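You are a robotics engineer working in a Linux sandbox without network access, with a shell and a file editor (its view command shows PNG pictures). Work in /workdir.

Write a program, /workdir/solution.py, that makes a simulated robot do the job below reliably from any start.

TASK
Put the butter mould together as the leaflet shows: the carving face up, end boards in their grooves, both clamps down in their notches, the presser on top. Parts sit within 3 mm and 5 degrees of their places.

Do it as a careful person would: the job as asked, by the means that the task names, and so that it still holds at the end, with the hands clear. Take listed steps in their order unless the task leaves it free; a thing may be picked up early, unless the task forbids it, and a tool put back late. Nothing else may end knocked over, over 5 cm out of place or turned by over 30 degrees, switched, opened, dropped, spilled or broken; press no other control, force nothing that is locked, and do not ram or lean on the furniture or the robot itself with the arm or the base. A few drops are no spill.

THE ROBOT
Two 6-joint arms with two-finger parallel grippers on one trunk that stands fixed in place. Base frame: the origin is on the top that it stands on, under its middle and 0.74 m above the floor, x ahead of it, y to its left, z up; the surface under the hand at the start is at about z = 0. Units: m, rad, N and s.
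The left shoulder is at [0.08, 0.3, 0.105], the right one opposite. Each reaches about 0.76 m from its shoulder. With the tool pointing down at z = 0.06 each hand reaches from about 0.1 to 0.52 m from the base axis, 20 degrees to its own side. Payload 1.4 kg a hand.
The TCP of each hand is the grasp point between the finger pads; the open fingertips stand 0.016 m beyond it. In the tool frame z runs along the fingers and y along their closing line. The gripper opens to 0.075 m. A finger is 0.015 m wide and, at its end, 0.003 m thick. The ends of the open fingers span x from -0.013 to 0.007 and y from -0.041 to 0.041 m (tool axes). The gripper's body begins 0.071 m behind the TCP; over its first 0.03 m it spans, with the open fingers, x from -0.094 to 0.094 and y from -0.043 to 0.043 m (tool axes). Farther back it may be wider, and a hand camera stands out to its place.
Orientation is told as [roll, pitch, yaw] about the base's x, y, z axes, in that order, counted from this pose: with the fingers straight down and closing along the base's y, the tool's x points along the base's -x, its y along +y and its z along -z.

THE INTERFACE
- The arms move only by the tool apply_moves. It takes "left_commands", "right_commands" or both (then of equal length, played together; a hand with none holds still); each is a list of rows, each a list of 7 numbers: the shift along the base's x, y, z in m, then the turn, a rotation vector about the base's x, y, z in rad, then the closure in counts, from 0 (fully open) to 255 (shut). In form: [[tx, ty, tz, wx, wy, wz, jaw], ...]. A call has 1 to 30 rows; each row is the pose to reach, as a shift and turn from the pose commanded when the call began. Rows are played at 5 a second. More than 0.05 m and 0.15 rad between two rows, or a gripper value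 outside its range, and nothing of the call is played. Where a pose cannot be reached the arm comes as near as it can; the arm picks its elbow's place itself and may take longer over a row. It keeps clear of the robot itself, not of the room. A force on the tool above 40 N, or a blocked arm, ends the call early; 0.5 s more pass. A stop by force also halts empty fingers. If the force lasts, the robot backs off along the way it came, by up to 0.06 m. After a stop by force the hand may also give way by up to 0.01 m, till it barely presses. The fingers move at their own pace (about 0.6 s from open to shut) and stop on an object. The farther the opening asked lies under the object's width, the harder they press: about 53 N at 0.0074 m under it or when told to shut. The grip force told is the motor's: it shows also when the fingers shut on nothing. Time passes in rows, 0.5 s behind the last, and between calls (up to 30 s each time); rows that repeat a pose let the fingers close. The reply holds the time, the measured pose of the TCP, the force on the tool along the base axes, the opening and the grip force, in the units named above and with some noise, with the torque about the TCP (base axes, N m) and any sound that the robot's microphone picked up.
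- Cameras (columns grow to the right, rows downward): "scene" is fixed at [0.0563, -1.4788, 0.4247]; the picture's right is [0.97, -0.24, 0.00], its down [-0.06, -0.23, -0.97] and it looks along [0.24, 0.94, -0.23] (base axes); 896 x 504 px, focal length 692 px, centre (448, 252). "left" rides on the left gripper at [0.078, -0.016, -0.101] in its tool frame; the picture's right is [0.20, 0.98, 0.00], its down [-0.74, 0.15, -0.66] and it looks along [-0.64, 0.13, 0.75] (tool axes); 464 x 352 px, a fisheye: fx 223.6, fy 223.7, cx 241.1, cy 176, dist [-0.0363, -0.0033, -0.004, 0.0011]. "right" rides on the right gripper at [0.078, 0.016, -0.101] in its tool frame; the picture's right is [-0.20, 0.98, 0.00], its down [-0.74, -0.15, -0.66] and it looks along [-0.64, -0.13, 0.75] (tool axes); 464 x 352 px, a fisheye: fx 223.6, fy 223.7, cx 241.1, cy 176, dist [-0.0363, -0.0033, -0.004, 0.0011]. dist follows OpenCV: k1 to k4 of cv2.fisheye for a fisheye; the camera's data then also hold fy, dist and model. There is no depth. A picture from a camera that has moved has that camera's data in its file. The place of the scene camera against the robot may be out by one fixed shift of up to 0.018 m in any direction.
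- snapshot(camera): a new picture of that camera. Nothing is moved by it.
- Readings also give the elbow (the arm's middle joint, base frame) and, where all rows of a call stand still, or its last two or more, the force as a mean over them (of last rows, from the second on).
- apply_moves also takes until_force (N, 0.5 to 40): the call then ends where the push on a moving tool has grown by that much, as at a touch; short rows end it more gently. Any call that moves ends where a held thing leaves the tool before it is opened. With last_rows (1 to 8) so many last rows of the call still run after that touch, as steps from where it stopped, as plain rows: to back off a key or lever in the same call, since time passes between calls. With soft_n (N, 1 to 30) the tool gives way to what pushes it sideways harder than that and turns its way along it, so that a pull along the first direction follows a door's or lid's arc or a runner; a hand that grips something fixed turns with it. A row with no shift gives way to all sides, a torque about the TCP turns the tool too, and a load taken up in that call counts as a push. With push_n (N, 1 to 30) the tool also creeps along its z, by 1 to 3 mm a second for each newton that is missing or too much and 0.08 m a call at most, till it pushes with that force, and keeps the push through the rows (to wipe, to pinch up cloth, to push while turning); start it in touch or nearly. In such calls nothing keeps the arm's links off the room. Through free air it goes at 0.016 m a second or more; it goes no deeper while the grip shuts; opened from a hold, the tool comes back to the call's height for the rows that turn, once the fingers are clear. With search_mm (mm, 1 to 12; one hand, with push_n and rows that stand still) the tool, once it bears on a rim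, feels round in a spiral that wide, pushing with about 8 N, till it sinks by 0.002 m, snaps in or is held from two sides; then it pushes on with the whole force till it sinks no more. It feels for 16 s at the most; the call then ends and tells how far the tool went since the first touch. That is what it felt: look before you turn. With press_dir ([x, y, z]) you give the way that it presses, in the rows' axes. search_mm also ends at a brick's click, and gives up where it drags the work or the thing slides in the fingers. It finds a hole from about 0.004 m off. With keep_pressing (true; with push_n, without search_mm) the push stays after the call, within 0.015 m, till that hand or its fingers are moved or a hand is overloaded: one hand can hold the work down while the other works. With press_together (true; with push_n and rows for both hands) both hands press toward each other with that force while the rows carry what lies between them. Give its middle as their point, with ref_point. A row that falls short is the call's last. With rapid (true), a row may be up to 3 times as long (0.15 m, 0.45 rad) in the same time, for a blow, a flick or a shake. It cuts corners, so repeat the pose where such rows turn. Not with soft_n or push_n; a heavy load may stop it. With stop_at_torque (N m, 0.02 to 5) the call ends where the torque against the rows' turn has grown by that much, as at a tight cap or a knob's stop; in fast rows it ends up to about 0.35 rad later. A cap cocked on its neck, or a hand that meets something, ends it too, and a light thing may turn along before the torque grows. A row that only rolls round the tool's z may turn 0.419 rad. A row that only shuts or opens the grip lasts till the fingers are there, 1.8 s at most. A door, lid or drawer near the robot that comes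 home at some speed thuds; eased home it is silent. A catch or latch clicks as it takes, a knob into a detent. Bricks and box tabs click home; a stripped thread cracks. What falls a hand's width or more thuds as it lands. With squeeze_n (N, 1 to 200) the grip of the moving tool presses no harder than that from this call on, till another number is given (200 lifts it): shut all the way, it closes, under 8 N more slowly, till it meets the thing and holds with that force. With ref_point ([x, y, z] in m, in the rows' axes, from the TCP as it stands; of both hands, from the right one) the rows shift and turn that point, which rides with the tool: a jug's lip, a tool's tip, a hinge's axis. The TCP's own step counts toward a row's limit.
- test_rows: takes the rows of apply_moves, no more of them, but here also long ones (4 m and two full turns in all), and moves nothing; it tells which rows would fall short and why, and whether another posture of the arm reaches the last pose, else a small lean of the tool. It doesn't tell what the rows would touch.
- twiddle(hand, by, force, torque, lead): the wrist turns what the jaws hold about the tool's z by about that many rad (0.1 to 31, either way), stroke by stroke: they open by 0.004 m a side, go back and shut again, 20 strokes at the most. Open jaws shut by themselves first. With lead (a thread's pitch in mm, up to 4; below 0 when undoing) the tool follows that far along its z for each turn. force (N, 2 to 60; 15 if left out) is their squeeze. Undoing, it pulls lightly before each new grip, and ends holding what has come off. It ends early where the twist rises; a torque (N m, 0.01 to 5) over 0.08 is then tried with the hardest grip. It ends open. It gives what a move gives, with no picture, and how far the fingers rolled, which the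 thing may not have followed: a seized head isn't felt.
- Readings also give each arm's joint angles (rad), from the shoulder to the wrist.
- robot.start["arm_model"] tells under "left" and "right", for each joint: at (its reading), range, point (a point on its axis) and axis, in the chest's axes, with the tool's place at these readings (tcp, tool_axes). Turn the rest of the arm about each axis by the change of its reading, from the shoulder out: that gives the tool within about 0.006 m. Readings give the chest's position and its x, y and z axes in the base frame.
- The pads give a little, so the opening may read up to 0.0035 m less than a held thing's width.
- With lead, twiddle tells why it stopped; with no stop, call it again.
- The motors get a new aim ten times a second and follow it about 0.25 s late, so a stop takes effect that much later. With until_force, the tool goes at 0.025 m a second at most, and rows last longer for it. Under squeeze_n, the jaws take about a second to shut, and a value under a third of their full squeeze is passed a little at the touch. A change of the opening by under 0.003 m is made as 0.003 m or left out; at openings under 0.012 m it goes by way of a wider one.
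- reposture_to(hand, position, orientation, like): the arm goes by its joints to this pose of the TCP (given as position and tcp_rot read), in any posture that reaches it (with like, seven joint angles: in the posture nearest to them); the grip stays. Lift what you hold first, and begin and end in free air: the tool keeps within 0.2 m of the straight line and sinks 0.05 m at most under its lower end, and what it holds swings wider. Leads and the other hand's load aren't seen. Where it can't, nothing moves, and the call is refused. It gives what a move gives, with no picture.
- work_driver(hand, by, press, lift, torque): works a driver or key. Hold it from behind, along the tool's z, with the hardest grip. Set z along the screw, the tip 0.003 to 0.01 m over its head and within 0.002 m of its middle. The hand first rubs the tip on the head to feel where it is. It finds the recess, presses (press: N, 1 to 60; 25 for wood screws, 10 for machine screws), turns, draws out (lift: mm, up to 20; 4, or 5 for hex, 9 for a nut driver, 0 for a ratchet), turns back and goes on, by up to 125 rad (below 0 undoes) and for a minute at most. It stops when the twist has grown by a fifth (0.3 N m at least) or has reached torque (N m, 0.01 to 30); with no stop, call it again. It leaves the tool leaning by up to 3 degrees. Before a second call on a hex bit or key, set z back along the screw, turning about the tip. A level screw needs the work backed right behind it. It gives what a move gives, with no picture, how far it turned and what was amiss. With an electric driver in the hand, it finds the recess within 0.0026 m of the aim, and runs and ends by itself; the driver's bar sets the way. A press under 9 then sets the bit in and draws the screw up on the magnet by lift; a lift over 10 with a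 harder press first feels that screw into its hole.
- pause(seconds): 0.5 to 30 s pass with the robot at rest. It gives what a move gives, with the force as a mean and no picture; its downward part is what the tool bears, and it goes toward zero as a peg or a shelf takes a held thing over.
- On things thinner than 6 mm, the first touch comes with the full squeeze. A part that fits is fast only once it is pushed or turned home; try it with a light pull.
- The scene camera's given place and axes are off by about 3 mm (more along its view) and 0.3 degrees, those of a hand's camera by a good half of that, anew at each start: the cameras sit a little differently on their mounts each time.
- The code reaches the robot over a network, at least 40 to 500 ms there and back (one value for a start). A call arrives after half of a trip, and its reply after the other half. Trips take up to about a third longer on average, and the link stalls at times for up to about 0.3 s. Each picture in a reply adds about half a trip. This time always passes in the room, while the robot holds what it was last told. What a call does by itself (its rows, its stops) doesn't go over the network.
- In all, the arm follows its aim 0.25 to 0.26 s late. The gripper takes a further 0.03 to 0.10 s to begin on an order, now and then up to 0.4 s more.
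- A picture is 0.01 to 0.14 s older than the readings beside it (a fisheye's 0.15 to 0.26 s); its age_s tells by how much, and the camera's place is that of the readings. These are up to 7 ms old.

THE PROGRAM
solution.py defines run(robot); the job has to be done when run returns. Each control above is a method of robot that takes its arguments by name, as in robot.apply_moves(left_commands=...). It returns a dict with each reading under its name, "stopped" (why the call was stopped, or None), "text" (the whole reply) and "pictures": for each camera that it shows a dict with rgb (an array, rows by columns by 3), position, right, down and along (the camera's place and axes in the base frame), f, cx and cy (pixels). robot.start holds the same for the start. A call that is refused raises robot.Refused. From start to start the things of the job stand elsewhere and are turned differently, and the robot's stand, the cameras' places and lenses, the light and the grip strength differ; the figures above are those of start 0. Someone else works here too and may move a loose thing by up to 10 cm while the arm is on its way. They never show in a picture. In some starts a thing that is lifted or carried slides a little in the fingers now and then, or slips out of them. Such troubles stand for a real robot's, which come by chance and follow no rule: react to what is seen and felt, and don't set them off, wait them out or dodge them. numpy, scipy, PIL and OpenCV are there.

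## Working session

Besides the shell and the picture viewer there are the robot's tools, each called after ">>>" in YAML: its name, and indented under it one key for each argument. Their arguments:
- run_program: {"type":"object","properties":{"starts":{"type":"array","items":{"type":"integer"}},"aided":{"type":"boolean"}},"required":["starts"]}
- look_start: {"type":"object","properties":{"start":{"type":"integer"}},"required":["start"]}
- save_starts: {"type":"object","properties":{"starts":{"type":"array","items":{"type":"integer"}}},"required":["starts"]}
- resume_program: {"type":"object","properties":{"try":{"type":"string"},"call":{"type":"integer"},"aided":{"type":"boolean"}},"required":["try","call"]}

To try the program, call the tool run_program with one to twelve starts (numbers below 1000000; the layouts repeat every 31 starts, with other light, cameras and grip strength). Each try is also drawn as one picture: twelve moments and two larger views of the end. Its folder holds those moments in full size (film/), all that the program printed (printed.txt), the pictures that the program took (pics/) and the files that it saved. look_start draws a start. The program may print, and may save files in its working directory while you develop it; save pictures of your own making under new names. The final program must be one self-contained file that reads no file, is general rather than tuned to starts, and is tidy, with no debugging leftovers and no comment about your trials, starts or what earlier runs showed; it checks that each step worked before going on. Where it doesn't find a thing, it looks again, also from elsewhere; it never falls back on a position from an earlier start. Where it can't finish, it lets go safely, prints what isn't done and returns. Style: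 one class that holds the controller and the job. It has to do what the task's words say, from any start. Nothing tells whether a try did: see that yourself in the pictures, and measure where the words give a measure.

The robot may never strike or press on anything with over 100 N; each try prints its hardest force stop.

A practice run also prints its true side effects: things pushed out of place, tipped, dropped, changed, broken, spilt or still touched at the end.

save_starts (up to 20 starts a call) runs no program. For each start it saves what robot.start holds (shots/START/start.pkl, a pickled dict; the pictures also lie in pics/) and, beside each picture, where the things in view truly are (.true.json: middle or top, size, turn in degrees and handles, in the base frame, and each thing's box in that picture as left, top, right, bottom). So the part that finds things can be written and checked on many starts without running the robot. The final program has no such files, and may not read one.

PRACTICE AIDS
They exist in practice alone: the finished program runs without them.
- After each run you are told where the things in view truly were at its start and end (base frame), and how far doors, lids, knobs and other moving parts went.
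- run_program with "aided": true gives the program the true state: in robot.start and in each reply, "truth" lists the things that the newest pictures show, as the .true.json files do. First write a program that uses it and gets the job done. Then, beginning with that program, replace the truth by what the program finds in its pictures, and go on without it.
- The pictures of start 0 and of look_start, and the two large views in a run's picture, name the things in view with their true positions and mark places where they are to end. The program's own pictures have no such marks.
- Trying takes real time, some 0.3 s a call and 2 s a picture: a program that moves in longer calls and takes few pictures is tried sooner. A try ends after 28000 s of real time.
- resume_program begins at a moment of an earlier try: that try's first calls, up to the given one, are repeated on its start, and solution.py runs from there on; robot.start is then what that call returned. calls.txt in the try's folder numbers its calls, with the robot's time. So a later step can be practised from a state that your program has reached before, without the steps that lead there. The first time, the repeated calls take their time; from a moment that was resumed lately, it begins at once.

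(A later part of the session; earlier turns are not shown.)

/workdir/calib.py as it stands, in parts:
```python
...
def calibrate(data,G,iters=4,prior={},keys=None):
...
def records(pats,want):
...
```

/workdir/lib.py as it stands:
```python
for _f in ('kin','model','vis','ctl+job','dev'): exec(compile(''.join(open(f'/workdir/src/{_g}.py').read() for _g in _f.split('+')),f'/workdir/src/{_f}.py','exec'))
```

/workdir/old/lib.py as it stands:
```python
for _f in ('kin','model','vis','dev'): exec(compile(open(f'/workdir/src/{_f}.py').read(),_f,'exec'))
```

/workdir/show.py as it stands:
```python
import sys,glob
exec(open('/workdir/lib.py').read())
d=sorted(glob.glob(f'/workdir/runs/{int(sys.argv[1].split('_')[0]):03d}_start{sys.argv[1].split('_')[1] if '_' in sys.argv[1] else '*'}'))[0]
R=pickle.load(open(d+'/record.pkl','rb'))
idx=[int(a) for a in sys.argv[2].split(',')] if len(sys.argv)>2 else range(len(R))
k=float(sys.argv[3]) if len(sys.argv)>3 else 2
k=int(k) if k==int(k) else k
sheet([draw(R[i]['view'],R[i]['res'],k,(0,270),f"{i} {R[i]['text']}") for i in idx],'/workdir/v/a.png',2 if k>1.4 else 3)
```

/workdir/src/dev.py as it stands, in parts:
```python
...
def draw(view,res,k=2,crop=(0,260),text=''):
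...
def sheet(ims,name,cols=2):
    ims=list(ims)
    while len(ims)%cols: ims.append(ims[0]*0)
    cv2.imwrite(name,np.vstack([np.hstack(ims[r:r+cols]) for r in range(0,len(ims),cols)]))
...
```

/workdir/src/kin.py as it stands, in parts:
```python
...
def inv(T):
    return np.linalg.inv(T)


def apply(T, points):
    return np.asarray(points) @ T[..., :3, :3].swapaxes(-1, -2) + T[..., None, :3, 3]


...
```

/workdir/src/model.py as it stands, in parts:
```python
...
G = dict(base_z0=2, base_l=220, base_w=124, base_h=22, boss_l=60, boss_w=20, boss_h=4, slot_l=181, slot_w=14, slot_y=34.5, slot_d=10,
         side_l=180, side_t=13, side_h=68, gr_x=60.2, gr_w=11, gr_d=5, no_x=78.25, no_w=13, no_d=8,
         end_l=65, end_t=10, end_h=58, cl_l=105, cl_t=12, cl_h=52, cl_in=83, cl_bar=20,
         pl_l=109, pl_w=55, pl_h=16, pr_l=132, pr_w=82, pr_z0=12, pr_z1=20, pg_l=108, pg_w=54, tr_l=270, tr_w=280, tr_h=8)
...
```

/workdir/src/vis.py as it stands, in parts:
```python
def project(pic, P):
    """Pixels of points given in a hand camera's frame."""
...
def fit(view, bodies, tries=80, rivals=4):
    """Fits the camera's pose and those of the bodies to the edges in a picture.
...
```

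```bash
cd /workdir; cat runs/010_start6/log.txt | cut -c1-190
```

```text
  look 0 pic 1 call 5 left rack:1.00/8 end:1.00/2 u 1.5 d [  6.23 -10.66  -5.89   0.07   1.75  -3.1 ]
  look 1 pic 2 call 7 left rack:1.00/44 side:1.00/33 end:1.00/20 side:1.00/30 end:0.96/21 u 1.6 d [-9.85 16.89  9.22 -0.45  2.82 -0.04]
  look 2 pic 3 call 12 right tray:1.00/37 clamp:0.90/32 clamp:1.00/1 plate:0.94/37 presser:1.00/31 u 0.6 d [-3.33  0.98  4.26  0.89  0.14 -1.18]
  look 3 pic 4 call 14 right base:0.96/88 u 0.8 d [-2.27 -0.36 -1.12 -0.11  0.81 -1.51]
  look 4 pic 4 call 14 right tray:1.00/10 plate:0.99/15 u 0.9 d [ 4.58  1.23 -0.18 -0.16  0.52  0.1 ]
base to [ 0.19 -0.02  0.    0.    0.    3.14] with left worth 0.25 @ 14
  look 5 pic 5 call 18 left base:0.90/138 u 0.7 d [ 5.38  2.3  14.09  0.97  0.59  0.79]
  look 6 pic 6 call 20 left base:0.90/139 u 1.4 d [ 1.01 -0.25  0.77  0.08  0.17  0.04]
  at grip @ 21 [ 0.71 -0.57 -0.32  0.06  0.28 -0.14] w 0.0659 F [2.0, -5.7, 0.6] bias [0. 0. 0. 0. 0. 0.] grip 0.0
  gripped @ 22 [ 0.26  0.39  0.08 -0.23  0.15 -0.14] w 0.0553 F [-1.5, 3.3, 0.1] bias [0. 0. 0. 0. 0. 0.] grip 56.2
  slid @ 23 [ 0.4   3.13 -2.59  0.24 -0.39  0.44] w 0.0553 F [2.7, -7.5, 0.1] bias [0. 0. 0. 0. 0. 0.] grip 56.5
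  look 7 pic 7 call 26 left base:0.99/137 u 0.6 d [-0.28  1.21 -0.02  0.01  0.26 -0.25]
== plate right worth 0.22 grip [0.   0.   0.02 0.   0.   3.14] @ 26
  look 8 pic 8 call 30 right tray:1.00/8 clamp:1.00/2 plate:1.00/43 presser:0.98/38 u 0.4 d [-0.46  0.71  0.54 -0.1  -0.04  0.12]
  at grip @ 31 [ 1.43 -1.28  0.63  0.18  0.34  0.25] w 0.069 F [-4.7, 0.4, -1.5] bias [0. 0. 0. 0. 0. 0.] grip 0.0
  gripped @ 32 [ 1.47 -0.56  0.63  0.07  0.35  0.16] w 0.0543 F [-1.9, -0.4, 0.6] bias [0. 0. 0. 0. 0. 0.] grip 55.6
  look 9 pic 9 call 35 right base:0.97/64 plate:0.92/42 u 0.5 d [ 1.07 -1.02  1.01 -0.11 -0.09 -0.19]
  look 10 pic 10 call 39 right base:0.99/86 plate:0.99/42 u 0.7 d [-0.35 -0.64 -0.31 -0.08  0.08 -0.16]
  hover 0.5 @ 39 [ 0.38 -0.07 11.16  0.21  0.23  0.33] w 0.0543 F [-0.7, 0.0, -0.1] bias [ 0.04 -0.12 -0.3   0.12  0.1  -0.01] grip 56.3
  sunk to 0.0 @ 40 [ 0.   -0.96  0.28  0.04  0.08  0.13] w 0.0543 F [0.9, 1.9, -0.3] bias [ 0.04 -0.12 -0.3   0.12  0.1  -0.01] grip 55.8
  sunk to -0.004 @ 41 [ 0.15 -1.07  0.03 -0.05  0.04  0.22] w 0.0543 F [1.2, 2.2, 2.6] bias [ 0.04 -0.12 -0.3   0.12  0.1  -0.01] grip 55.9
  look 11 pic 11 call 44 right base:0.98/117 plate:1.00/44 u 0.4 d [-0.09  0.03  0.3  -0.1   0.05  0.07]
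seated plate [-0.09 -0.31 -0.01  0.2   0.02  0.06] @ 44
== side left worth 0.24 grip [0.   0.   0.05 0.   0.   3.14] @ 44
  look 12 pic 12 call 49 left rack:1.00/26 side:0.94/50 end:1.00/28 side:1.00/50 end:0.98/30 u 1.1 d [-0.46  2.36  2.03 -0.29  0.09  0.02]
  at grip @ 50 [-0.19  0.2  -0.41 -0.13 -0.09  0.04] w 0.0363 F [-1.2, 0.5, -0.1] bias [0. 0. 0. 0. 0. 0.] grip 0.1
  gripped @ 51 [-0.24  0.09 -0.35 -0.13 -0.15 -0.02] w 0.0125 F [-0.4, 0.1, 1.5] bias [0. 0. 0. 0. 0. 0.] grip 56.0
  look 13 pic 13 call 54 left base:0.98/75 plate:0.98/34 side:0.92/46 u 0.8 d [ 0.98  0.3   0.03 -0.07  0.02 -0.01]
  look 14 pic 14 call 59 left base:0.97/79 plate:0.99/30 side:0.89/33 u 1.1 d [ 0.66 -0.87 -0.5   0.05 -0.16 -0.04]
  hover 1.4 @ 59 [ 1.24 -0.63 12.53 -0.13  0.02 -0.17] w 0.0125 F [1.4, -1.2, -1.3] bias [ 0.06 -0.21 -0.25  0.31 -0.24  0.09] grip 55.6
  sunk to 0.003 @ 60 [ 0.36 -0.76  2.84 -0.14 -0.17 -0.08] w 0.0125 F [0.2, -0.9, -0.7] bias [ 0.06 -0.21 -0.25  0.31 -0.24  0.09] grip 55.9
  sunk to -0.004 @ 61 [ 0.44 -0.49 -0.4  -0.03 -0.15 -0.13] w 0.0125 F [-0.1, 1.5, 0.5] bias [ 0.06 -0.21 -0.25  0.31 -0.24  0.09] grip 56.1
  look 15 pic 15 call 64 left base:1.00/93 side:0.90/49 plate:0.95/29 u 0.5 d [-0.81 -0.26 -0.28  0.03 -0.05 -0.13]
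seated side [ 0.04 -0.01  0.01  0.12  0.02  0.05] @ 64
== side left worth 0.25 grip [0.   0.   0.05 0.   0.   0.  ] @ 64
  look 16 pic 16 call 68 left rack:1.00/26 end:0.99/26 side:0.94/54 end:1.00/17 u 0.5 d [ 0.82  0.42 -0.2   0.12 -0.32  0.36]
  at grip @ 69 [ 0.08  1.06  1.31 -0.34 -0.06  0.02] w 0.0355 F [1.4, 0.2, -0.1] bias [0. 0. 0. 0. 0. 0.] grip 0.1
  gripped @ 70 [-0.44  0.16  0.97 -0.21  0.1  -0.1 ] w 0.0125 F [1.5, -0.1, -0.1] bias [0. 0. 0. 0. 0. 0.] grip 56.5
slid [ 0.61  0.44  0.82 -0.08 -0.91 -0.2 ] 1.7 @ 74
  look 17 pic 17 call 74 left base:1.00/37 side:0.95/56 plate:0.98/16 side:0.86/35 u 1.0 d [ 0.38  0.32  0.47 -0.16  0.12 -0.01]
  look 18 pic 18 call 79 left base:1.00/27 side:0.98/52 plate:0.99/22 side:0.91/31 u 1.1 d [-0.76 -0.72  0.31  0.03  0.01 -0.1 ]
  hover 0.8 @ 79 [-0.89 -0.58 12.63  0.12  0.19 -0.08] w 0.0125 F [-0.1, -0.9, -0.7] bias [ 0.05 -0.2  -0.26  0.36 -0.15 -0.04] grip 55.7
  sunk to 0.003 @ 80 [ 0.16  0.72  2.68  0.14  0.09 -0.05] w 0.0125 F [-1.0, 2.1, -2.0] bias [ 0.05 -0.2  -0.26  0.36 -0.15 -0.04] grip 55.5
  sunk to -0.004 @ 81 [ 0.47 -0.3   0.07 -0.23 -0.11 -0.08] w 0.0125 F [-1.5, 2.7, -0.8] bias [ 0.05 -0.2  -0.26  0.36 -0.15 -0.04] grip 56.6
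  look 19 pic 19 call 84 left base:1.00/32 side:0.96/45 side:0.92/52 plate:0.90/18 u 0.4 d [-0.67 -0.53 -0.15 -0.03 -0.08  0.08]
seated side [ 0.24  0.13  0.01 -0.01 -0.02 -0.06] @ 84
== end left worth 0.22 grip [-0.    0.    0.04  0.   -0.17  0.  ] @ 84
  look 20 pic 20 call 87 left rack:1.00/31 end:0.89/27 end:0.95/18 u 0.6 d [ 0.47 -0.47 -1.36 -0.05  0.03 -0.08]
  at grip @ 88 [ 0.45 -0.08  0.3   0.01  0.16  0.19] w 0.0336 F [-1.0, 0.2, -0.6] bias [0. 0. 0. 0. 0. 0.] grip 0.0
  gripped @ 89 [ 0.35 -0.14  0.27  0.02  0.16  0.16] w 0.0089 F [-0.1, 0.0, 0.3] bias [0. 0. 0. 0. 0. 0.] grip 55.7
  look 21 pic 21 call 92 left base:0.91/88 side:0.93/53 side:0.90/60 plate:0.94/13 end:0.90/19 u 0.8 d [-0.34 -0.44 -0.41  0.02 -0.02  0.25]
slid [ 1.53  0.14  0.55  0.11 -1.39 -0.19] 1.3 @ 96
  look 22 pic 22 call 96 left base:0.93/89 side:0.95/54 side:0.90/63 plate:1.00/12 end:0.87/18 u 0.7 d [ 0.04 -0.58 -0.19  0.09 -0.02  0.07]
  hover 1.2 @ 96 [ 1.78  0.17 61.45  0.   -1.37  0.09] w 0.0089 F [0.2, -1.4, 0.5] bias [-0.09 -0.16 -0.16  0.06  0.01  0.08] grip 55.8
  sunk to 0.051000000000000004 @ 97 [ 0.37  0.29 52.01  0.17 -0.08 -0.01] w 0.0089 F [0.9, -4.0, 1.1] bias [-0.09 -0.16 -0.16  0.06  0.01  0.08] grip 55.9
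  sunk to -0.004 @ 98 [ 2.72  0.7   0.6   0.26 -0.68 -0.  ] w 0.0089 F [-0.3, -0.9, 2.1] bias [-0.09 -0.16 -0.16  0.06  0.01  0.08] grip 55.7
  look 23 pic 23 call 101 left base:0.92/89 side:0.98/53 end:0.95/17 side:0.91/57 plate:1.00/14 u 0.5 d [-0.64 -0.38  0.38  0.01 -0.01  0.02]
seated end [-0.17  0.24  0.01 -0.1   0.01 -0.14] @ 101
== end left worth 0.22 grip [-0.    0.    0.04  0.   -0.17  0.  ] @ 101
  look 24 pic 24 call 104 left rack:1.00/25 end:0.98/26 u 0.5 d [-0.03  0.5  -0.16  0.04  0.1  -0.02]
  at grip @ 105 [ 1.03 -1.1   0.44  0.31  0.19  0.01] w 0.034 F [-2.9, 0.9, -1.9] bias [0. 0. 0. 0. 0. 0.] grip 0.0
  gripped @ 106 [ 0.55 -0.22  0.55  0.16  0.09  0.05] w 0.0091 F [-0.2, -0.7, 0.8] bias [0. 0. 0. 0. 0. 0.] grip 55.8
  look 25 pic 25 call 109 left base:0.92/84 side:0.91/53 end:0.90/11 side:0.98/50 plate:0.99/19 end:0.92/20 u 0.9 d [ 0.86  0.25 -0.3  -0.05  0.07 -0.08]
  look 26 pic 26 call 113 left base:0.91/82 side:0.93/56 end:0.99/13 side:0.94/49 plate:0.93/18 end:0.88/20 u 0.4 d [-0.34 -0.04 -0.19 -0.03  0.02 -0.01]
  hover 1.8 @ 113 [-0.38 -0.92 60.15 -0.29  0.22 -0.23] w 0.0089 F [0.0, -0.3, -0.8] bias [-0.07 -0.12 -0.34  0.02  0.09 -0.11] grip 56.3
  sunk to 0.051000000000000004 @ 114 [ 1.13 -0.23 51.95  0.21 -0.14 -0.16] w 0.0089 F [1.4, -2.3, 0.9] bias [-0.07 -0.12 -0.34  0.02  0.09 -0.11] grip 56.2
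  sunk to -0.004 @ 115 [ 1.52 -0.12 -0.43  0.08 -0.42  0.01] w 0.0089 F [2.5, -2.5, 1.3] bias [-0.07 -0.12 -0.34  0.02  0.09 -0.11] grip 56.0
  look 27 pic 27 call 118 left base:0.92/83 side:0.92/58 end:0.99/12 side:0.94/47 end:1.00/12 plate:0.90/18 u 0.3 d [-0.52 -0.24 -0.48 -0.04  0.04  0.02]
seated end [-0.12 -0.38 -0.    0.2   0.   -0.25] @ 118
== clamp right worth 0.22 grip [-0.    0.    0.05  0.   -0.17  0.  ] @ 118
  look 28 pic 28 call 123 right tray:1.00/29 clamp:0.96/26 clamp:0.99/14 presser:1.00/25 u 0.8 d [-1.29  1.16  1.08  0.26  0.03  0.2 ]
  at grip @ 124 [ 1.32 -1.1   0.39  0.23  0.25 -0.08] w 0.0344 F [-2.0, 0.2, -1.4] bias [0. 0. 0. 0. 0. 0.] grip 0.1
  gripped @ 125 [ 0.64 -0.47  0.35  0.04  0.16  0.01] w 0.011 F [0.6, -0.6, -1.0] bias [0. 0. 0. 0. 0. 0.] grip 56.1
  look 29 pic 29 call 129 right base:0.95/79 side:0.92/41 end:1.00/0 side:0.94/42 end:0.95/13 plate:1.00/12 clamp:0.92/22 u 0.6 d [-0.87 -0.54 -0.57 -0.18 -0.01 -0.03]
  look 30 pic 30 call 133 right base:0.96/82 side:0.97/40 end:1.00/7 side:0.96/41 end:0.98/13 plate:0.97/12 clamp:0.99/23 u 0.9 d [ 0.03 -0.78 -0.23 -0.16  0.19 -0.06]
  hover 0.9 @ 133 [ 1.01  0.71 44.2  -0.15 -0.26 -0.03] w 0.011 F [0.5, 0.3, -0.6] bias [ 0.02 -0.06 -0.09  0.01  0.02 -0.09] grip 56.0
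  sunk to 0.033 @ 134 [-0.33  0.05 33.18 -0.06  0.08 -0.06] w 0.011 F [1.2, -0.4, -0.5] bias [ 0.02 -0.06 -0.09  0.01  0.02 -0.09] grip 55.9
  sunk to -0.004 @ 135 [ 1.26 -0.49  1.67 -0.08 -0.53 -0.07] w 0.011 F [-1.0, -1.5, 2.3] bias [ 0.02 -0.06 -0.09  0.01  0.02 -0.09] grip 55.3
  sunk to -0.004 @ 136 [ 1.46 -0.4   1.66 -0.2  -0.54  0.06] w 0.011 F [0.5, 0.6, 3.5] bias [ 0.02 -0.06 -0.09  0.01  0.02 -0.09] grip 56.2
  sunk to -0.004 @ 137 [ 1.32 -0.62  1.52 -0.21 -0.43 -0.01] w 0.011 F [-0.7, 0.4, 2.9] bias [ 0.02 -0.06 -0.09  0.01  0.02 -0.09] grip 56.3
  sunk to -0.004 @ 138 [ 1.26 -0.53  1.4  -0.22 -0.46  0.11] w 0.011 F [0.2, 1.7, 4.7] bias [ 0.02 -0.06 -0.09  0.01  0.02 -0.09] grip 55.9
  look 31 pic 31 call 141 right base:0.96/79 side:0.97/35 end:1.00/11 clamp:0.88/36 side:0.98/42 end:0.99/13 plate:0.94/12 u 1.4 d [ 0.41 -1.7   0.12 -0.29  0.16 -0.14]
seated clamp [ 0.08 -0.32  0.15  0.57  0.07 -0.09] @ 141
== clamp right worth 0.21 grip [-0.    0.    0.05  0.   -0.26  0.  ] @ 141
  look 32 pic 32 call 145 right tray:1.00/14 clamp:0.93/33 presser:0.96/61 u 0.7 d [ 0.07  0.55 -0.37  0.06  0.32 -0.05]
  at grip @ 146 [ 0.68 -0.85 -0.26  0.09  0.19 -0.  ] w 0.034 F [-2.1, 2.8, -1.0] bias [0. 0. 0. 0. 0. 0.] grip 0.0
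  gripped @ 147 [ 0.79 -0.08 -0.27 -0.03  0.17 -0.05] w 0.011 F [-1.1, 1.5, 0.0] bias [0. 0. 0. 0. 0. 0.] grip 55.6
  look 33 pic 33 call 151 right base:0.94/62 side:0.97/39 end:0.98/9 clamp:0.96/38 side:0.96/36 end:0.98/11 plate:1.00/14 clamp:0.91/24 u 0.6 d [-0.56  0.23 -0.08 -0.05 -0.09 -0.03]
  look 34 pic 34 call 155 right base:0.94/69 side:0.92/39 end:1.00/9 clamp:0.94/36 side:0.96/37 end:1.00/11 plate:1.00/13 clamp:0.94/25 u 0.4 d [ 0.33  0.31  0.16  0.02  0.   -0.03]
  hover 0.8 @ 155 [-0.12  0.99 43.29  0.07 -0.05 -0.41] w 0.011 F [-0.9, 0.0, -1.0] bias [-0.03 -0.14 -0.06  0.06  0.08 -0.07] grip 56.0
  sunk to 0.033 @ 156 [-0.76  0.68 32.29  0.09  0.26 -0.  ] w 0.011 F [-1.1, -1.6, -1.4] bias [-0.03 -0.14 -0.06  0.06  0.08 -0.07] grip 56.0
  sunk to -0.004 @ 157 [ 0.05  0.33  1.37 -0.23 -0.1  -0.21] w 0.011 F [0.7, 1.5, 3.0] bias [-0.03 -0.14 -0.06  0.06  0.08 -0.07] grip 56.5
  look 35 pic 35 call 160 right base:0.97/76 side:0.99/32 end:0.92/10 clamp:0.91/36 side:0.98/36 end:1.00/9 clamp:0.83/33 plate:0.94/14 u 0.6 d [-0.47 -0.3   0.33  0.06 -0.    0.09]
seated clamp [-0.03  0.06  0.06  0.4   0.03  0.2 ] @ 160
== presser right worth 0.22 grip [ 0.    0.    0.05 -0.18 -0.11 -2.09] @ 160
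  look 36 pic 36 call 165 right tray:0.96/21 presser:0.91/35 u 0.3 d [ 0.7   0.38  0.08  0.01 -0.02 -0.01]
  at grip @ 166 [-0.12 -0.99  0.57  0.26  0.2   0.13] w 0.0549 F [-2.9, 2.0, -0.6] bias [0. 0. 0. 0. 0. 0.] grip 0.0
  gripped @ 167 [ 0.42 -1.21  0.36  0.29  0.21  0.  ] w 0.027 F [-1.6, 1.1, 0.8] bias [0. 0. 0. 0. 0. 0.] grip 56.0
slid [ 1.02  1.21 -0.15 -0.02  0.55 -0.07] 1.3 @ 171
  look 37 pic 37 call 171 right base:0.97/34 side:0.99/2 end:1.00/0 clamp:0.89/19 side:0.92/16 clamp:0.81/7 presser:1.00/45 u 0.7 d [ 0.   -0.44 -0.11  0.   -0.06  0.15]
  look 38 pic 38 call 175 right base:1.00/36 side:1.00/3 clamp:0.95/25 side:1.00/17 clamp:0.90/16 presser:1.00/50 u 0.7 d [-0.46 -0.06  0.65  0.03  0.04  0.01]
  hover 1.1 @ 175 [-0.58 -0.75 15.25  0.21  0.51  0.38] w 0.027 F [0.1, 0.5, -1.6] bias [-0.18 -0.22 -0.36  0.1   0.17 -0.12] grip 56.3
  sunk to 0.005 @ 176 [ 0.1  -0.03  5.25 -0.09 -0.05 -0.11] w 0.027 F [-0.3, -1.3, -2.0] bias [-0.18 -0.22 -0.36  0.1   0.17 -0.12] grip 55.6
  sunk to -0.004 @ 177 [-1.26 -0.54 -0.53 -0.29  0.12 -0.23] w 0.027 F [-2.2, -0.9, -0.5] bias [-0.18 -0.22 -0.36  0.1   0.17 -0.12] grip 55.9
  look 39 pic 39 call 180 right base:0.97/33 side:1.00/3 clamp:0.88/16 side:0.73/14 clamp:0.92/25 presser:0.96/34 u 0.7 d [ 0.95 -0.36  0.18  0.01 -0.06 -0.11]
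seated presser [-0.72  0.19  0.06 -0.08  0.03  0.15] @ 180
calls 181 pics 39 t 439.9 cpu 34
left foot [ 1.91  0.6  -4.14  0.29 -0.53  0.09] off [ 0.44 -0.4   0.05  2.54  0.11 -2.88] sag [ 1.12  1.6   1.53 -1.85] mount [-0.31  0.97  0.11 -0.15  0.02 -0.01]
right foot [-1.91 -0.6  -4.11  0.02 -1.02  0.09] off [ 0.48  0.43  0.1   0.16  0.25 -1.68] sag [ 0.97 -0.07  0.08 -1.53] mount [-0.61  0.31  0.11 -0.02 -0.13 -0.1 ]
```

View /workdir/runs/010_start6/film.png

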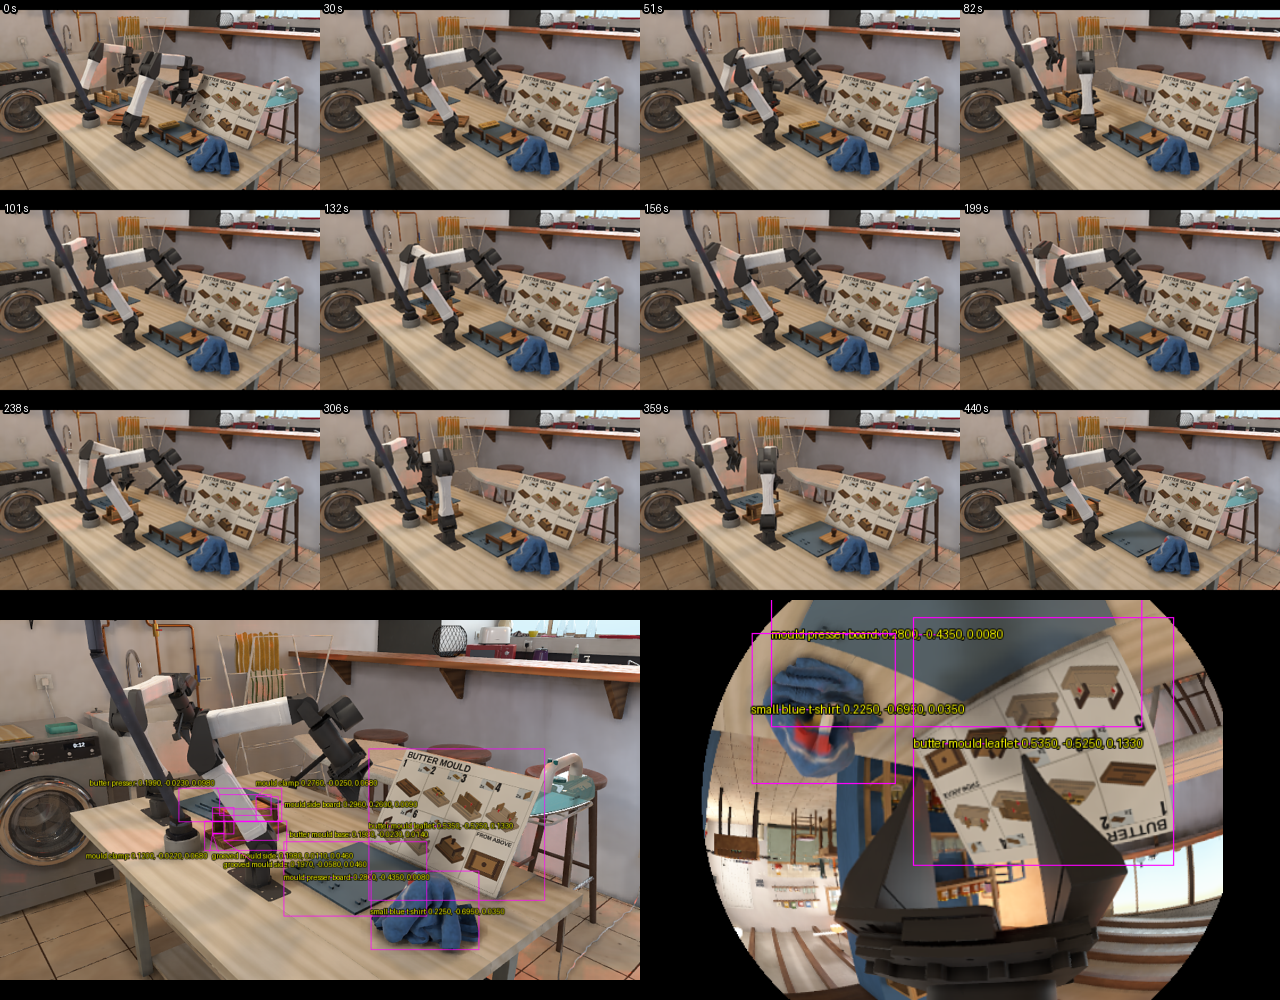

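```bash
cd /workdir && for s in 1 2 3 5 7; do echo "#### $s"; grep -v "^  look\|^  at grip\|^  gripped\|^  sunk\|^  hover\|^  File\|^    \|foot" runs/010_start$s/log.txt | cut -c1-200; done; tail -32 runs/010_start1/log.txt | head -20 | cut -c1-200
```

```text
#### 1
base to [ 0.19 -0.04  0.    0.    0.    0.  ] with right worth 0.25 @ 14
  slid @ 21 [ 8.02 -3.93 -0.74 -1.22 -1.09  0.2 ] w 0.0554 F [4.5, 1.9, 0.5] bias [0. 0. 0. 0. 0. 0.] grip 51.5
== plate right worth 0.22 grip [0.   0.   0.02 0.   0.   3.14] @ 24
seated plate [-0.23 -0.01 -0.01  0.09  0.   -0.01] @ 41
== side left worth 0.25 grip [0.   0.   0.05 0.   0.   3.14] @ 41
slid [ 7.19 -0.35 -1.07 -0.2  -0.89  0.26] 3.0 @ 56
TROUBLE the side does not go home
nt call last):
RuntimeError: the side does not go home

calls 61 pics 13 t 147.7 cpu 10
#### 2
base to [ 0.19  0.    0.    0.    0.   -0.  ] with right worth 0.25 @ 15
  slid @ 21 [ 6.83 -2.88 -0.6  -0.4  -1.46 -0.44] w 0.0551 F [1.0, 0.0, -0.9] bias [0. 0. 0. 0. 0. 0.] grip 50.9
== plate right worth 0.23 grip [0.   0.   0.02 0.   0.   0.  ] @ 24
seated plate [ 0.2   0.01 -0.03 -0.07  0.01  0.05] @ 41
== side left worth 0.25 grip [0.   0.   0.05 0.   0.   3.14] @ 41
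seated side [-0.11  0.04  0.06  0.32  0.02  0.03] @ 62
== side left worth 0.25 grip [0.   0.   0.05 0.   0.   3.14] @ 62
seated side [-0.07 -0.14  0.05  0.07  0.03 -0.  ] @ 81
== end left worth 0.22 grip [-0.    0.    0.04  0.   -0.17  0.  ] @ 81
slid [ 0.89  0.62 -0.77 -0.01 -1.56 -0.29] 1.4 @ 89
seated end [-0.18  0.16  0.03 -0.29  0.   -0.33] @ 98
== end left worth 0.22 grip [-0.    0.    0.04  0.   -0.17  0.  ] @ 98
slid [ 1.99  0.43  0.97 -0.14 -1.19 -0.03] 1.5 @ 106
seated end [-0.76  0.57 -0.04 -0.09 -0.05  0.11] @ 115
== clamp right worth 0.22 grip [-0.    0.    0.05  0.   -0.17  0.  ] @ 115
slid [ 2.32 -0.69 -3.88 -0.22 -2.42  0.03] 4.6 @ 126
seated clamp [ 0.71 -0.3   0.04  0.12  0.06 -0.04] @ 133
== clamp right worth 0.24 grip [-0.    0.    0.05  0.   -0.09  0.  ] @ 133
slid [ 1.19  0.2  -3.25 -0.26 -2.22  0.01] 2.8 @ 143
TROUBLE the clamp does not go home
t call last):
RuntimeError: the clamp does not go home

calls 152 pics 33 t 353.1 cpu 28
#### 3
base to [ 0.19 -0.02  0.    0.    0.    3.14] with right worth 0.25 @ 15
  slid @ 21 [-1.68  0.9  -0.55  0.09 -0.33 -0.08] w 0.055 F [5.5, 4.7, 2.1] bias [0. 0. 0. 0. 0. 0.] grip 56.1
== plate right worth 0.24 grip [0.   0.   0.02 0.   0.   3.14] @ 24
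seated plate [-0.01 -0.28  0.02  0.29  0.02 -0.07] @ 41
== side left worth 0.25 grip [0.   0.   0.05 0.   0.   3.14] @ 41
slid [-0.22 -0.89 -5.76  0.38  1.47 -0.03] 15.2 @ 51
seated side [ 0.02 -0.21 -0.02  0.2  -0.02 -0.01] @ 61
== side left worth 0.24 grip [0.   0.   0.05 0.   0.   0.  ] @ 61
seated side [ 0.03 -0.14 -0.05  0.    0.    0.02] @ 79
== end left worth 0.22 grip [-0.    0.    0.04  0.   -0.17  0.  ] @ 79
slid [ 5.61  0.73 -4.96 -0.15 -7.41 -0.01] 6.0 @ 87
seated end [-0.33  0.45 -0.01 -0.1  -0.02 -0.58] @ 96
== end left worth 0.21 grip [-0.    0.    0.04  0.   -0.26  0.  ] @ 96
seated end [-0.26  0.11 -0.   -0.17  0.01 -0.52] @ 113
== clamp right worth 0.22 grip [-0.    0.    0.05  0.   -0.17  0.  ] @ 113
slid [ 2.19 -0.09 -4.79 -0.09 -3.18  0.29] 5.2 @ 124
TROUBLE the clamp does not go home
t call last):
RuntimeError: the clamp does not go home

calls 133 pics 29 t 344.2 cpu 22
#### 5
base to [ 0.21 -0.04  0.   -0.   -0.   -2.88] with right worth 0.25 @ 15
  slid @ 21 [-3.61  2.37 -0.49  0.2   0.92 -0.25] w 0.0551 F [0.0, -2.3, -0.9] bias [0. 0. 0. 0. 0. 0.] grip 57.1
== plate right worth 0.24 grip [0.   0.   0.02 0.   0.   0.  ] @ 24
seated plate [-0.1  -0.09  0.02 -0.12 -0.02 -0.01] @ 43
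== side left worth 0.25 grip [0.   0.   0.05 0.   0.   3.14] @ 43
seated side [ 0.11 -0.15 -0.02  0.04  0.01  0.03] @ 63
== side left worth 0.25 grip [0.   0.   0.05 0.   0.   3.14] @ 63
seated side [ 0.17 -0.11  0.04  0.13  0.05 -0.09] @ 81
== end left worth 0.22 grip [-0.    0.    0.04  0.   -0.17  0.  ] @ 81
slid [ 1.9   0.23 -0.39 -0.   -1.06 -0.25] 1.8 @ 93
seated end [-0.25  0.27  0.01 -0.15  0.01  0.12] @ 98
== end left worth 0.21 grip [-0.    0.    0.04  0.   -0.26  0.  ] @ 98
seated end [-0.03 -0.16  0.01  0.06  0.01  0.04] @ 115
== clamp right worth 0.22 grip [ 0.   -0.    0.05  0.27 -0.    3.13] @ 115
seated clamp [-0.04  0.04  0.16 -0.43 -0.03 -0.03] @ 134
== clamp right worth 0.21 grip [-0.    0.    0.05  0.   -0.26  0.  ] @ 134
slid [ 7.12  1.2  -0.2  -0.17 -1.22  0.06] 9.0 @ 146
TROUBLE the clamp does not go home
t call last):
RuntimeError: the clamp does not go home

calls 155 pics 33 t 361.0 cpu 27
#### 7
base to [ 0.19 -0.04  0.    0.    0.    3.14] with right worth 0.25 @ 14
  slid @ 20 [-5.57  3.55 -0.78  0.74  1.54 -0.45] w 0.0551 F [-1.4, -4.3, 0.3] bias [0. 0. 0. 0. 0. 0.] grip 56.1
== plate right worth 0.22 grip [ 0.   -0.    0.02  0.14 -0.    3.14] @ 23
seated plate [-0.01 -0.01  0.02  0.29  0.04  0.17] @ 42
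== side left worth 0.25 grip [0.   0.   0.05 0.   0.   3.14] @ 42
seated side [-0.13 -0.01 -0.02  0.54 -0.   -0.  ] @ 62
== side left worth 0.25 grip [0.   0.   0.05 0.   0.   3.14] @ 62
seated side [ 0.27  0.08  0.06  0.06  0.05 -0.03] @ 81
== end left worth 0.22 grip [-0.    0.    0.04  0.   -0.17  0.  ] @ 81
seated end [-0.08  0.52  0.01 -0.15  0.   -0.  ] @ 97
== end left worth 0.21 grip [-0.    0.    0.04  0.   -0.26  0.  ] @ 97
seated end [ 0.05  0.06  0.02 -0.29  0.01  0.07] @ 114
== clamp right worth 0.21 grip [-0.    0.    0.05  0.   -0.26  0.  ] @ 114
slid [ 2.2  -0.13  2.01 -0.06 -1.36  0.29] 1.5 @ 125
TROUBLE the clamp does not go home
t call last):
RuntimeError: the clamp does not go home

calls 134 pics 29 t 325.6 cpu 22
  at grip @ 47 [-0.3  -1.32  0.21  0.36  0.    0.18] w 0.0359 F [-1.6, 1.2, -0.8] bias [0. 0. 0. 0. 0. 0.] grip 0.1
  gripped @ 48 [ 0.48 -1.36  0.25  0.45 -0.05  0.06] w 0.0125 F [-0.3, 0.2, 0.5] bias [0. 0. 0. 0. 0. 0.] grip 51.9
  look 12 pic 12 call 51 left base:0.99/74 plate:0.99/39 side:0.91/44 u 0.7 d [ 4.44 -5.28 -2.45  0.28 -0.94  0.14]
slid [ 7.19 -0.35 -1.07 -0.2  -0.89  0.26] 3.0 @ 56
  look 13 pic 13 call 56 left base:0.99/81 plate:0.95/34 side:0.76/33 u 1.4 d [ 2.72  0.15  1.71  0.3  -0.43 -0.36]
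  hover 3.6 @ 56 [ 6.13  0.52  9.19  0.69 -0.76  0.08] w 0.0125 F [-0.3, 1.1, -2.4] bias [ 0.08 -0.07 -0.45  0.12  0.16  0.04] grip 51.6
  sunk to 0.003 @ 57 [ 0.52 -0.64  6.78 -0.4   0.19  0.32] w 0.0125 F [1.8, -7.2, 4.2] bias [ 0.08 -0.07 -0.45  0.12  0.16  0.04] grip 52.4
  sunk to -0.004 @ 58 [ 0.08 -1.07  4.66 -0.54  0.17  0.24] w 0.0125 F [1.1, -2.0, 4.1] bias [ 0.08 -0.07 -0.45  0.12  0.16  0.04] grip 52.5
  sunk to -0.004 @ 59 [-0.1  -1.05  3.67 -0.61  0.02  0.23] w 0.0125 F [1.9, -1.6, 3.7] bias [ 0.08 -0.07 -0.45  0.12  0.16  0.04] grip 52.2
  sunk to -0.004 @ 60 [ 0.17 -0.93  3.62 -0.6  -0.04  0.32] w 0.0125 F [0.4, 1.7, 0.4] bias [ 0.08 -0.07 -0.45  0.12  0.16  0.04] grip 51.9
  sunk to -0.004 @ 61 [ 1.14 -1.63  3.83 -0.6  -0.03  0.35] w 0.0125 F [1.0, -4.2, 3.2] bias [ 0.08 -0.07 -0.45  0.12  0.16  0.04] grip 52.2
TROUBLE the side does not go home
nt call last):
  File "solution.py", line 1159, in run
    s.assemble()
    ~~~~~~~~~~^^
  File "solution.py", line 1041, in assemble
    self.recover(way.hand, way.thing, trouble)
    ~~~~~~~~~~~~^^^^^^^^^^^^^^^^^^^^^^^^^^^^^^
  File "solution.py", line 1127, in recover
```

```bash
cd /workdir && cat calib.py; ls runs/010_start6 runs/010_start6/film | head -40
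```

```text
import sys,glob
exec(open('lib.py').read())
def calibrate(data,G,iters=4,prior={},keys=None):
    keys=keys or list(G); G0=dict(G)
    known='base_l base_w side_l side_t side_h end_l end_t end_h cl_l cl_t cl_h pl_l pl_w pl_h pr_l pr_w tr_l tr_w tr_h'.split()
    sig=np.array([prior.get(k,0.2 if k in known else 3) for k in keys])
    for it in range(iters):
        S=shapes(G); SHAPES.update(S)
        D={}
        for k in keys:
            for e in (1e-3,-1e-3):
                S2=shapes({**G,k:G[k]+e})
                if all(S2[n]['mid'].shape==S[n]['mid'].shape for n in S): break
            D[k]={n:(S2[n]['mid']-S[n]['mid'])/e for n in S}
        H=np.diag(1/sig**2); g=-np.array([G[k]-G0[k] for k in keys])/sig**2; tot=0; rs=[]
        for view,B in data:
            r=fit(view,B,20,1)
            if r is None: continue
            poses=[T if b.get('held') else inv(r['C'])@T for b,T in zip(B,r['T'])]
            E=seen_edges(view,B,poses); E0=r['edges']
            ix={(o,i):n for n,(o,i) in enumerate(zip(E0['owner'],E0['index']))}; sel=np.array([ix.get(k,-1) for k in zip(E['owner'],E['index'])])
            off,st=edge_peaks(view,E,5,3); s=1.5 if it<2 else 0.7
            near=st*np.exp(-.5*(off/s)**2); t=near.sum(1)+1e-12
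            w=E['weight']*t/(t+.25)/.49*np.minimum(1,(0.25/norm(E['P']))**4)*(sel>=0); res=(near*off).sum(1)/t
            gr=np.stack([((project(view['pic'],E['P']+d)-E['uv'][:,2])*E['normal']).sum(1) for d in np.eye(3)*1e-5],1)/1e-5
            JG=np.zeros((len(w),len(keys)))
            for i,b in enumerate(B):
                m=E['owner']==i; T=poses[i]
                for j,k in enumerate(keys): JG[m,j]=((D[k][b['kind']][E['index'][m]]@T[:3,:3].T)*gr[m]).sum(1)
            J=r['J'][sel]; A=(J.T*w)@J+np.eye(J.shape[1]); Bm=(J.T*w)@JG
            H+=(JG.T*w)@JG-Bm.T@np.linalg.solve(A,Bm); g+=(JG.T*w)@res-Bm.T@np.linalg.solve(A,(J.T*w)@res-r['u']); tot+=r['score']; rs.append(np.sqrt((w*res**2).sum()/w.sum()))
        d=np.linalg.solve(H,g)
        for k,x in zip(keys,d): G[k]+=x
        print(it,tot,np.mean(rs))
    print(', '.join('%s %.2f(%.2f)'%(k,G[k],s) for k,s in zip(keys,np.sqrt(np.diag(np.linalg.inv(H))))))
    SHAPES.update(shapes(G))
def records(pats,want):
    data=[]
    for f in sum([sorted(glob.glob(p+'/record.pkl')) for p in pats],[]):
        seen=set()
        for r in pickle.load(open(f,'rb')):
            if r['res'] is None or r['view']['n'] in seen or not want(r): continue
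            seen.add(r['view']['n'])
            v=reload_view(r); v['C']=r['res']['C']; v['free']=freedom([.003]*3,[1]*3)
            B=[dict(kind=k,T=T,held=h,free=freedom((.003,.003,0),(0,0,1)) if k in LANDMARKS else freedom((.002,.002,.003),(1,1,1))) for (k,T0,sl,h),T in zip(r['things'],r['res']['T'])]
            data.append((v,B))
    return data
if __name__=='__main__':
    data=records(['runs/007_*','runs/008_*'],lambda r:'base:0.9' in r['text'] or 'base:1' in r['text'])
    print(len(data))
    calibrate(data,G,4,keys='base_z0 base_h base_l base_w slot_d slot_l slot_w slot_y'.split())
    ims=[draw(data[i][0],fit(*data[i]),k=4,crop=(20,240))[:,100:1700] for i in (1,12)]
    sheet(ims,'v/a.png',1)
runs/010_start6:
calls.txt
film
film.png
log.txt
pics
printed.txt
record.pkl
solution.py
survey.pkl

runs/010_start6/film:
00_0s.png
01_30s.png
02_51s.png
03_82s.png
04_101s.png
05_132s.png
06_156s.png
07_199s.png
08_238s.png
09_306s.png
10_359s.png
11_440s.png
```

```bash
cd /workdir && cat > t2.py <<'E'
exec(open('calib.py').read().split("if __name__")[0])
data=records(['runs/010_start[2567]'],lambda r:'clamp' in r['text'] or 'side' in r['text'] or 'presser' in r['text'])
print(len(data))
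calibrate(data,G,4,keys='base_z0 base_h slot_d slot_l slot_w slot_y gr_x gr_w gr_d no_x no_w no_d cl_in cl_bar pr_z0 pr_z1 pg_l pg_w'.split())
E
time python3 t2.py; python3 show.py 10_6 29,31,36,39 2
```

```text
100
0 13976.380851466729 0.36297980055544454
1 13949.394471901607 0.35837033244302496
2 13932.982133058113 0.24065926606375396
3 13990.433620462565 0.23175650038871776
base_z0 0.99(0.29), base_h 21.71(0.18), slot_d 10.47(0.20), slot_l 181.44(0.43), slot_w 13.99(0.07), slot_y 34.63(0.03), gr_x 60.09(0.05), gr_w 10.97(0.06), gr_d 5.03(0.04), no_x 78.19(0.05), no_w 13.10(0.07), no_d 8.09(0.10), cl_in 83.51(0.35), cl_bar 20.37(0.23), pr_z0 12.57(0.60), pr_z1 19.77(0.58), pg_l 107.83(2.87), pg_w 51.33(1.89)
real	1m40.401s
user	3m6.289s
sys	0m1.648s
```

View /workdir/v/a.png

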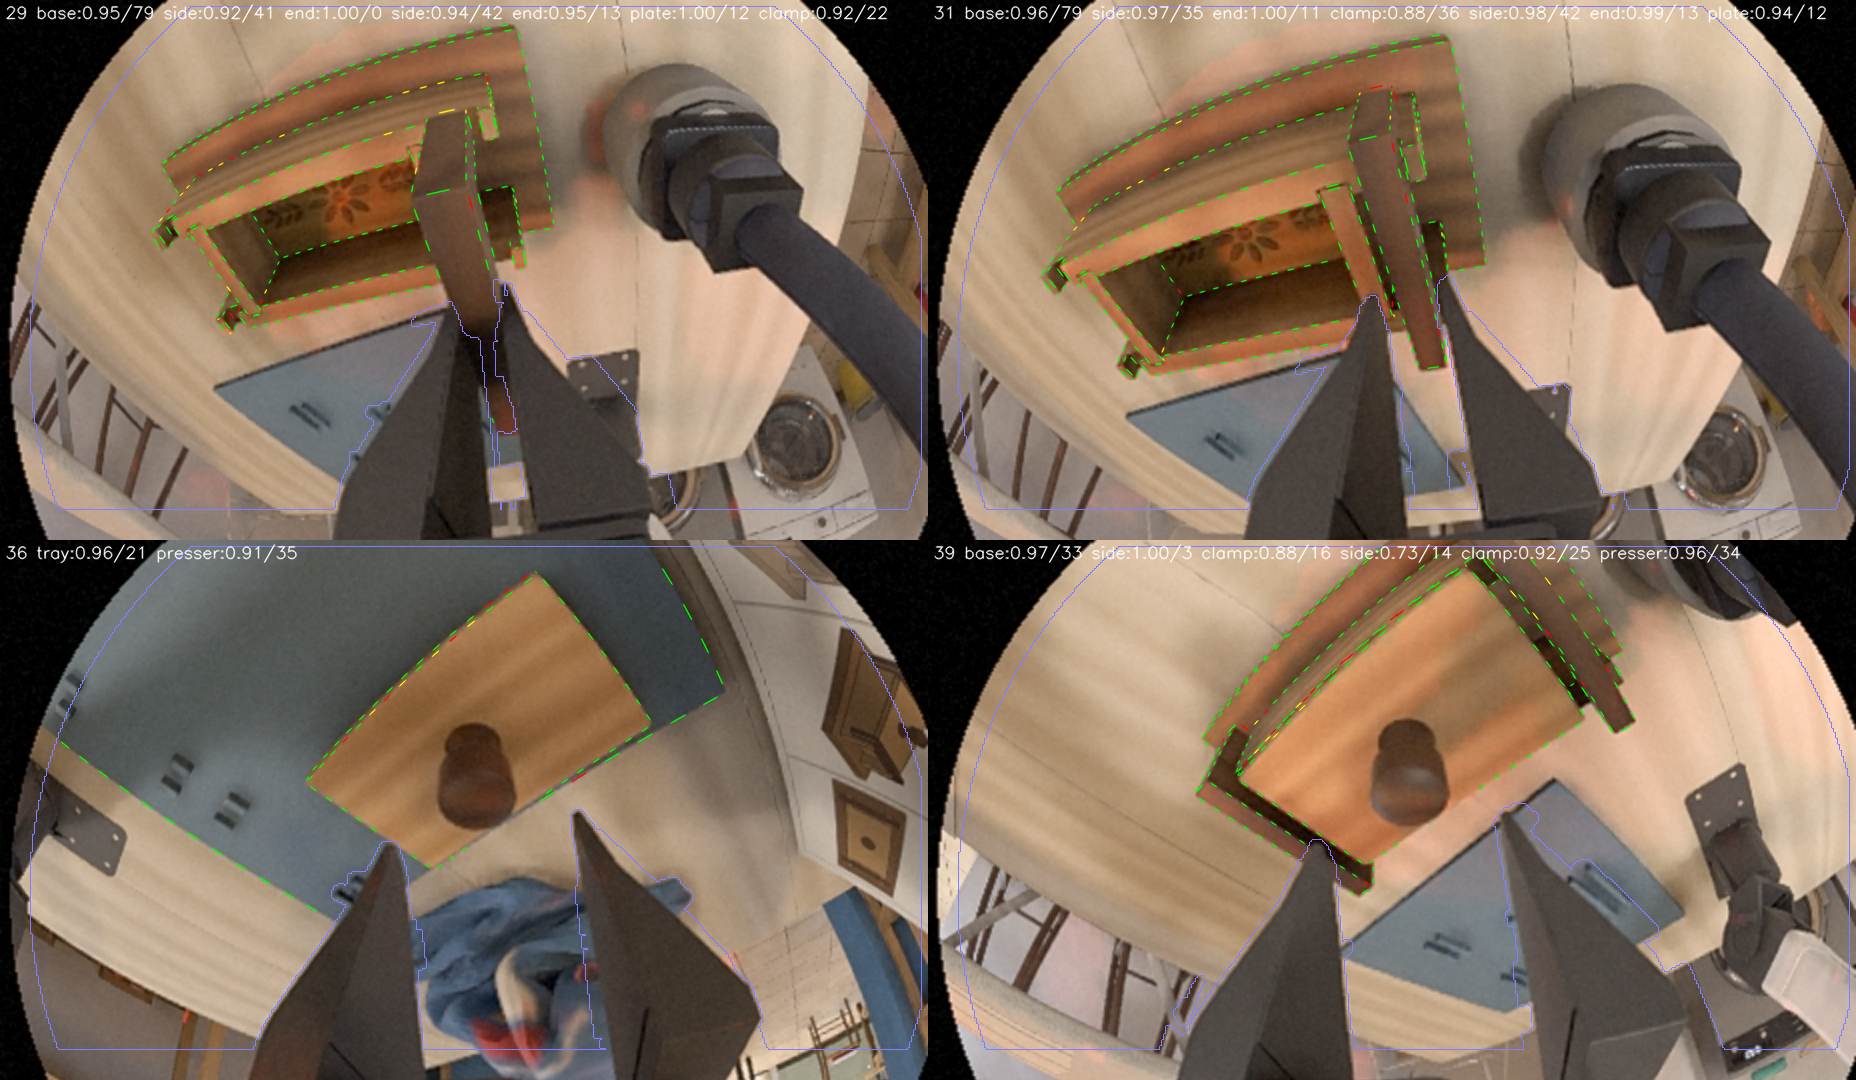

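```bash
cd /workdir && ls start0 start0/pics; python3 -c "
import json
d=json.load(open('shots/0/pics/000_scene.true.json'));print(d.keys());print([ (k,v) for k,v in d.items() if k!='things'])"; cat > t2.py <<'E'
exec(open('calib.py').read().split("if __name__")[0])
import re
def cov(r): 
    c=[int(x) for x in re.findall(r'clamp:[\d.]+/(\d+)',r['text'])]; return max(c+[0])
data=records(['runs/010_start*','runs/008_*'],lambda r:cov(r)>20 and 'tray' in r['text'])
print(len(data))
for bar in (20,22):
    G['cl_bar']=bar; G['cl_in']=83
    calibrate(data,G,3,keys='cl_in cl_bar'.split())
ims=[]
for v,B in data[:12]:
    r=fit(v,B); 
    for b,T in zip(B,r['T']):
        if b['kind']=='clamp':
            uv=project(v['pic'],apply(inv(r['C'])@T,[(0,0,.026)]))[0]
            if 60<uv[0]<400 and 40<uv[1]<220:
                a=draw(v,r,4,(0,352)); x,y=(uv*4).astype(int); ims.append(a[y-160:y+160,x-220:x+220])
sheet(ims[:12],'v/a.png',4)
E
python3 t2.py
```

```text
start0:
pics

start0/pics:
000_left.json
000_left.png
000_right.json
000_right.png
000_scene.json
000_scene.png
dict_keys(['time_s', 'things'])
[('time_s', 0.0)]
20
0 1831.1024455392962 0.3758555661564059
1 1833.0162900729574 0.37548285071276194
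2 1831.0431414144382 0.23809525919386934
cl_in 83.34(0.32), cl_bar 20.32(0.20)
0 1814.668239044112 0.3876606665747915
1 1832.3003298746585 0.3794588340124031
2 1831.4627994612408 0.2375225068416053
cl_in 83.34(0.32), cl_bar 20.33(0.20)
```

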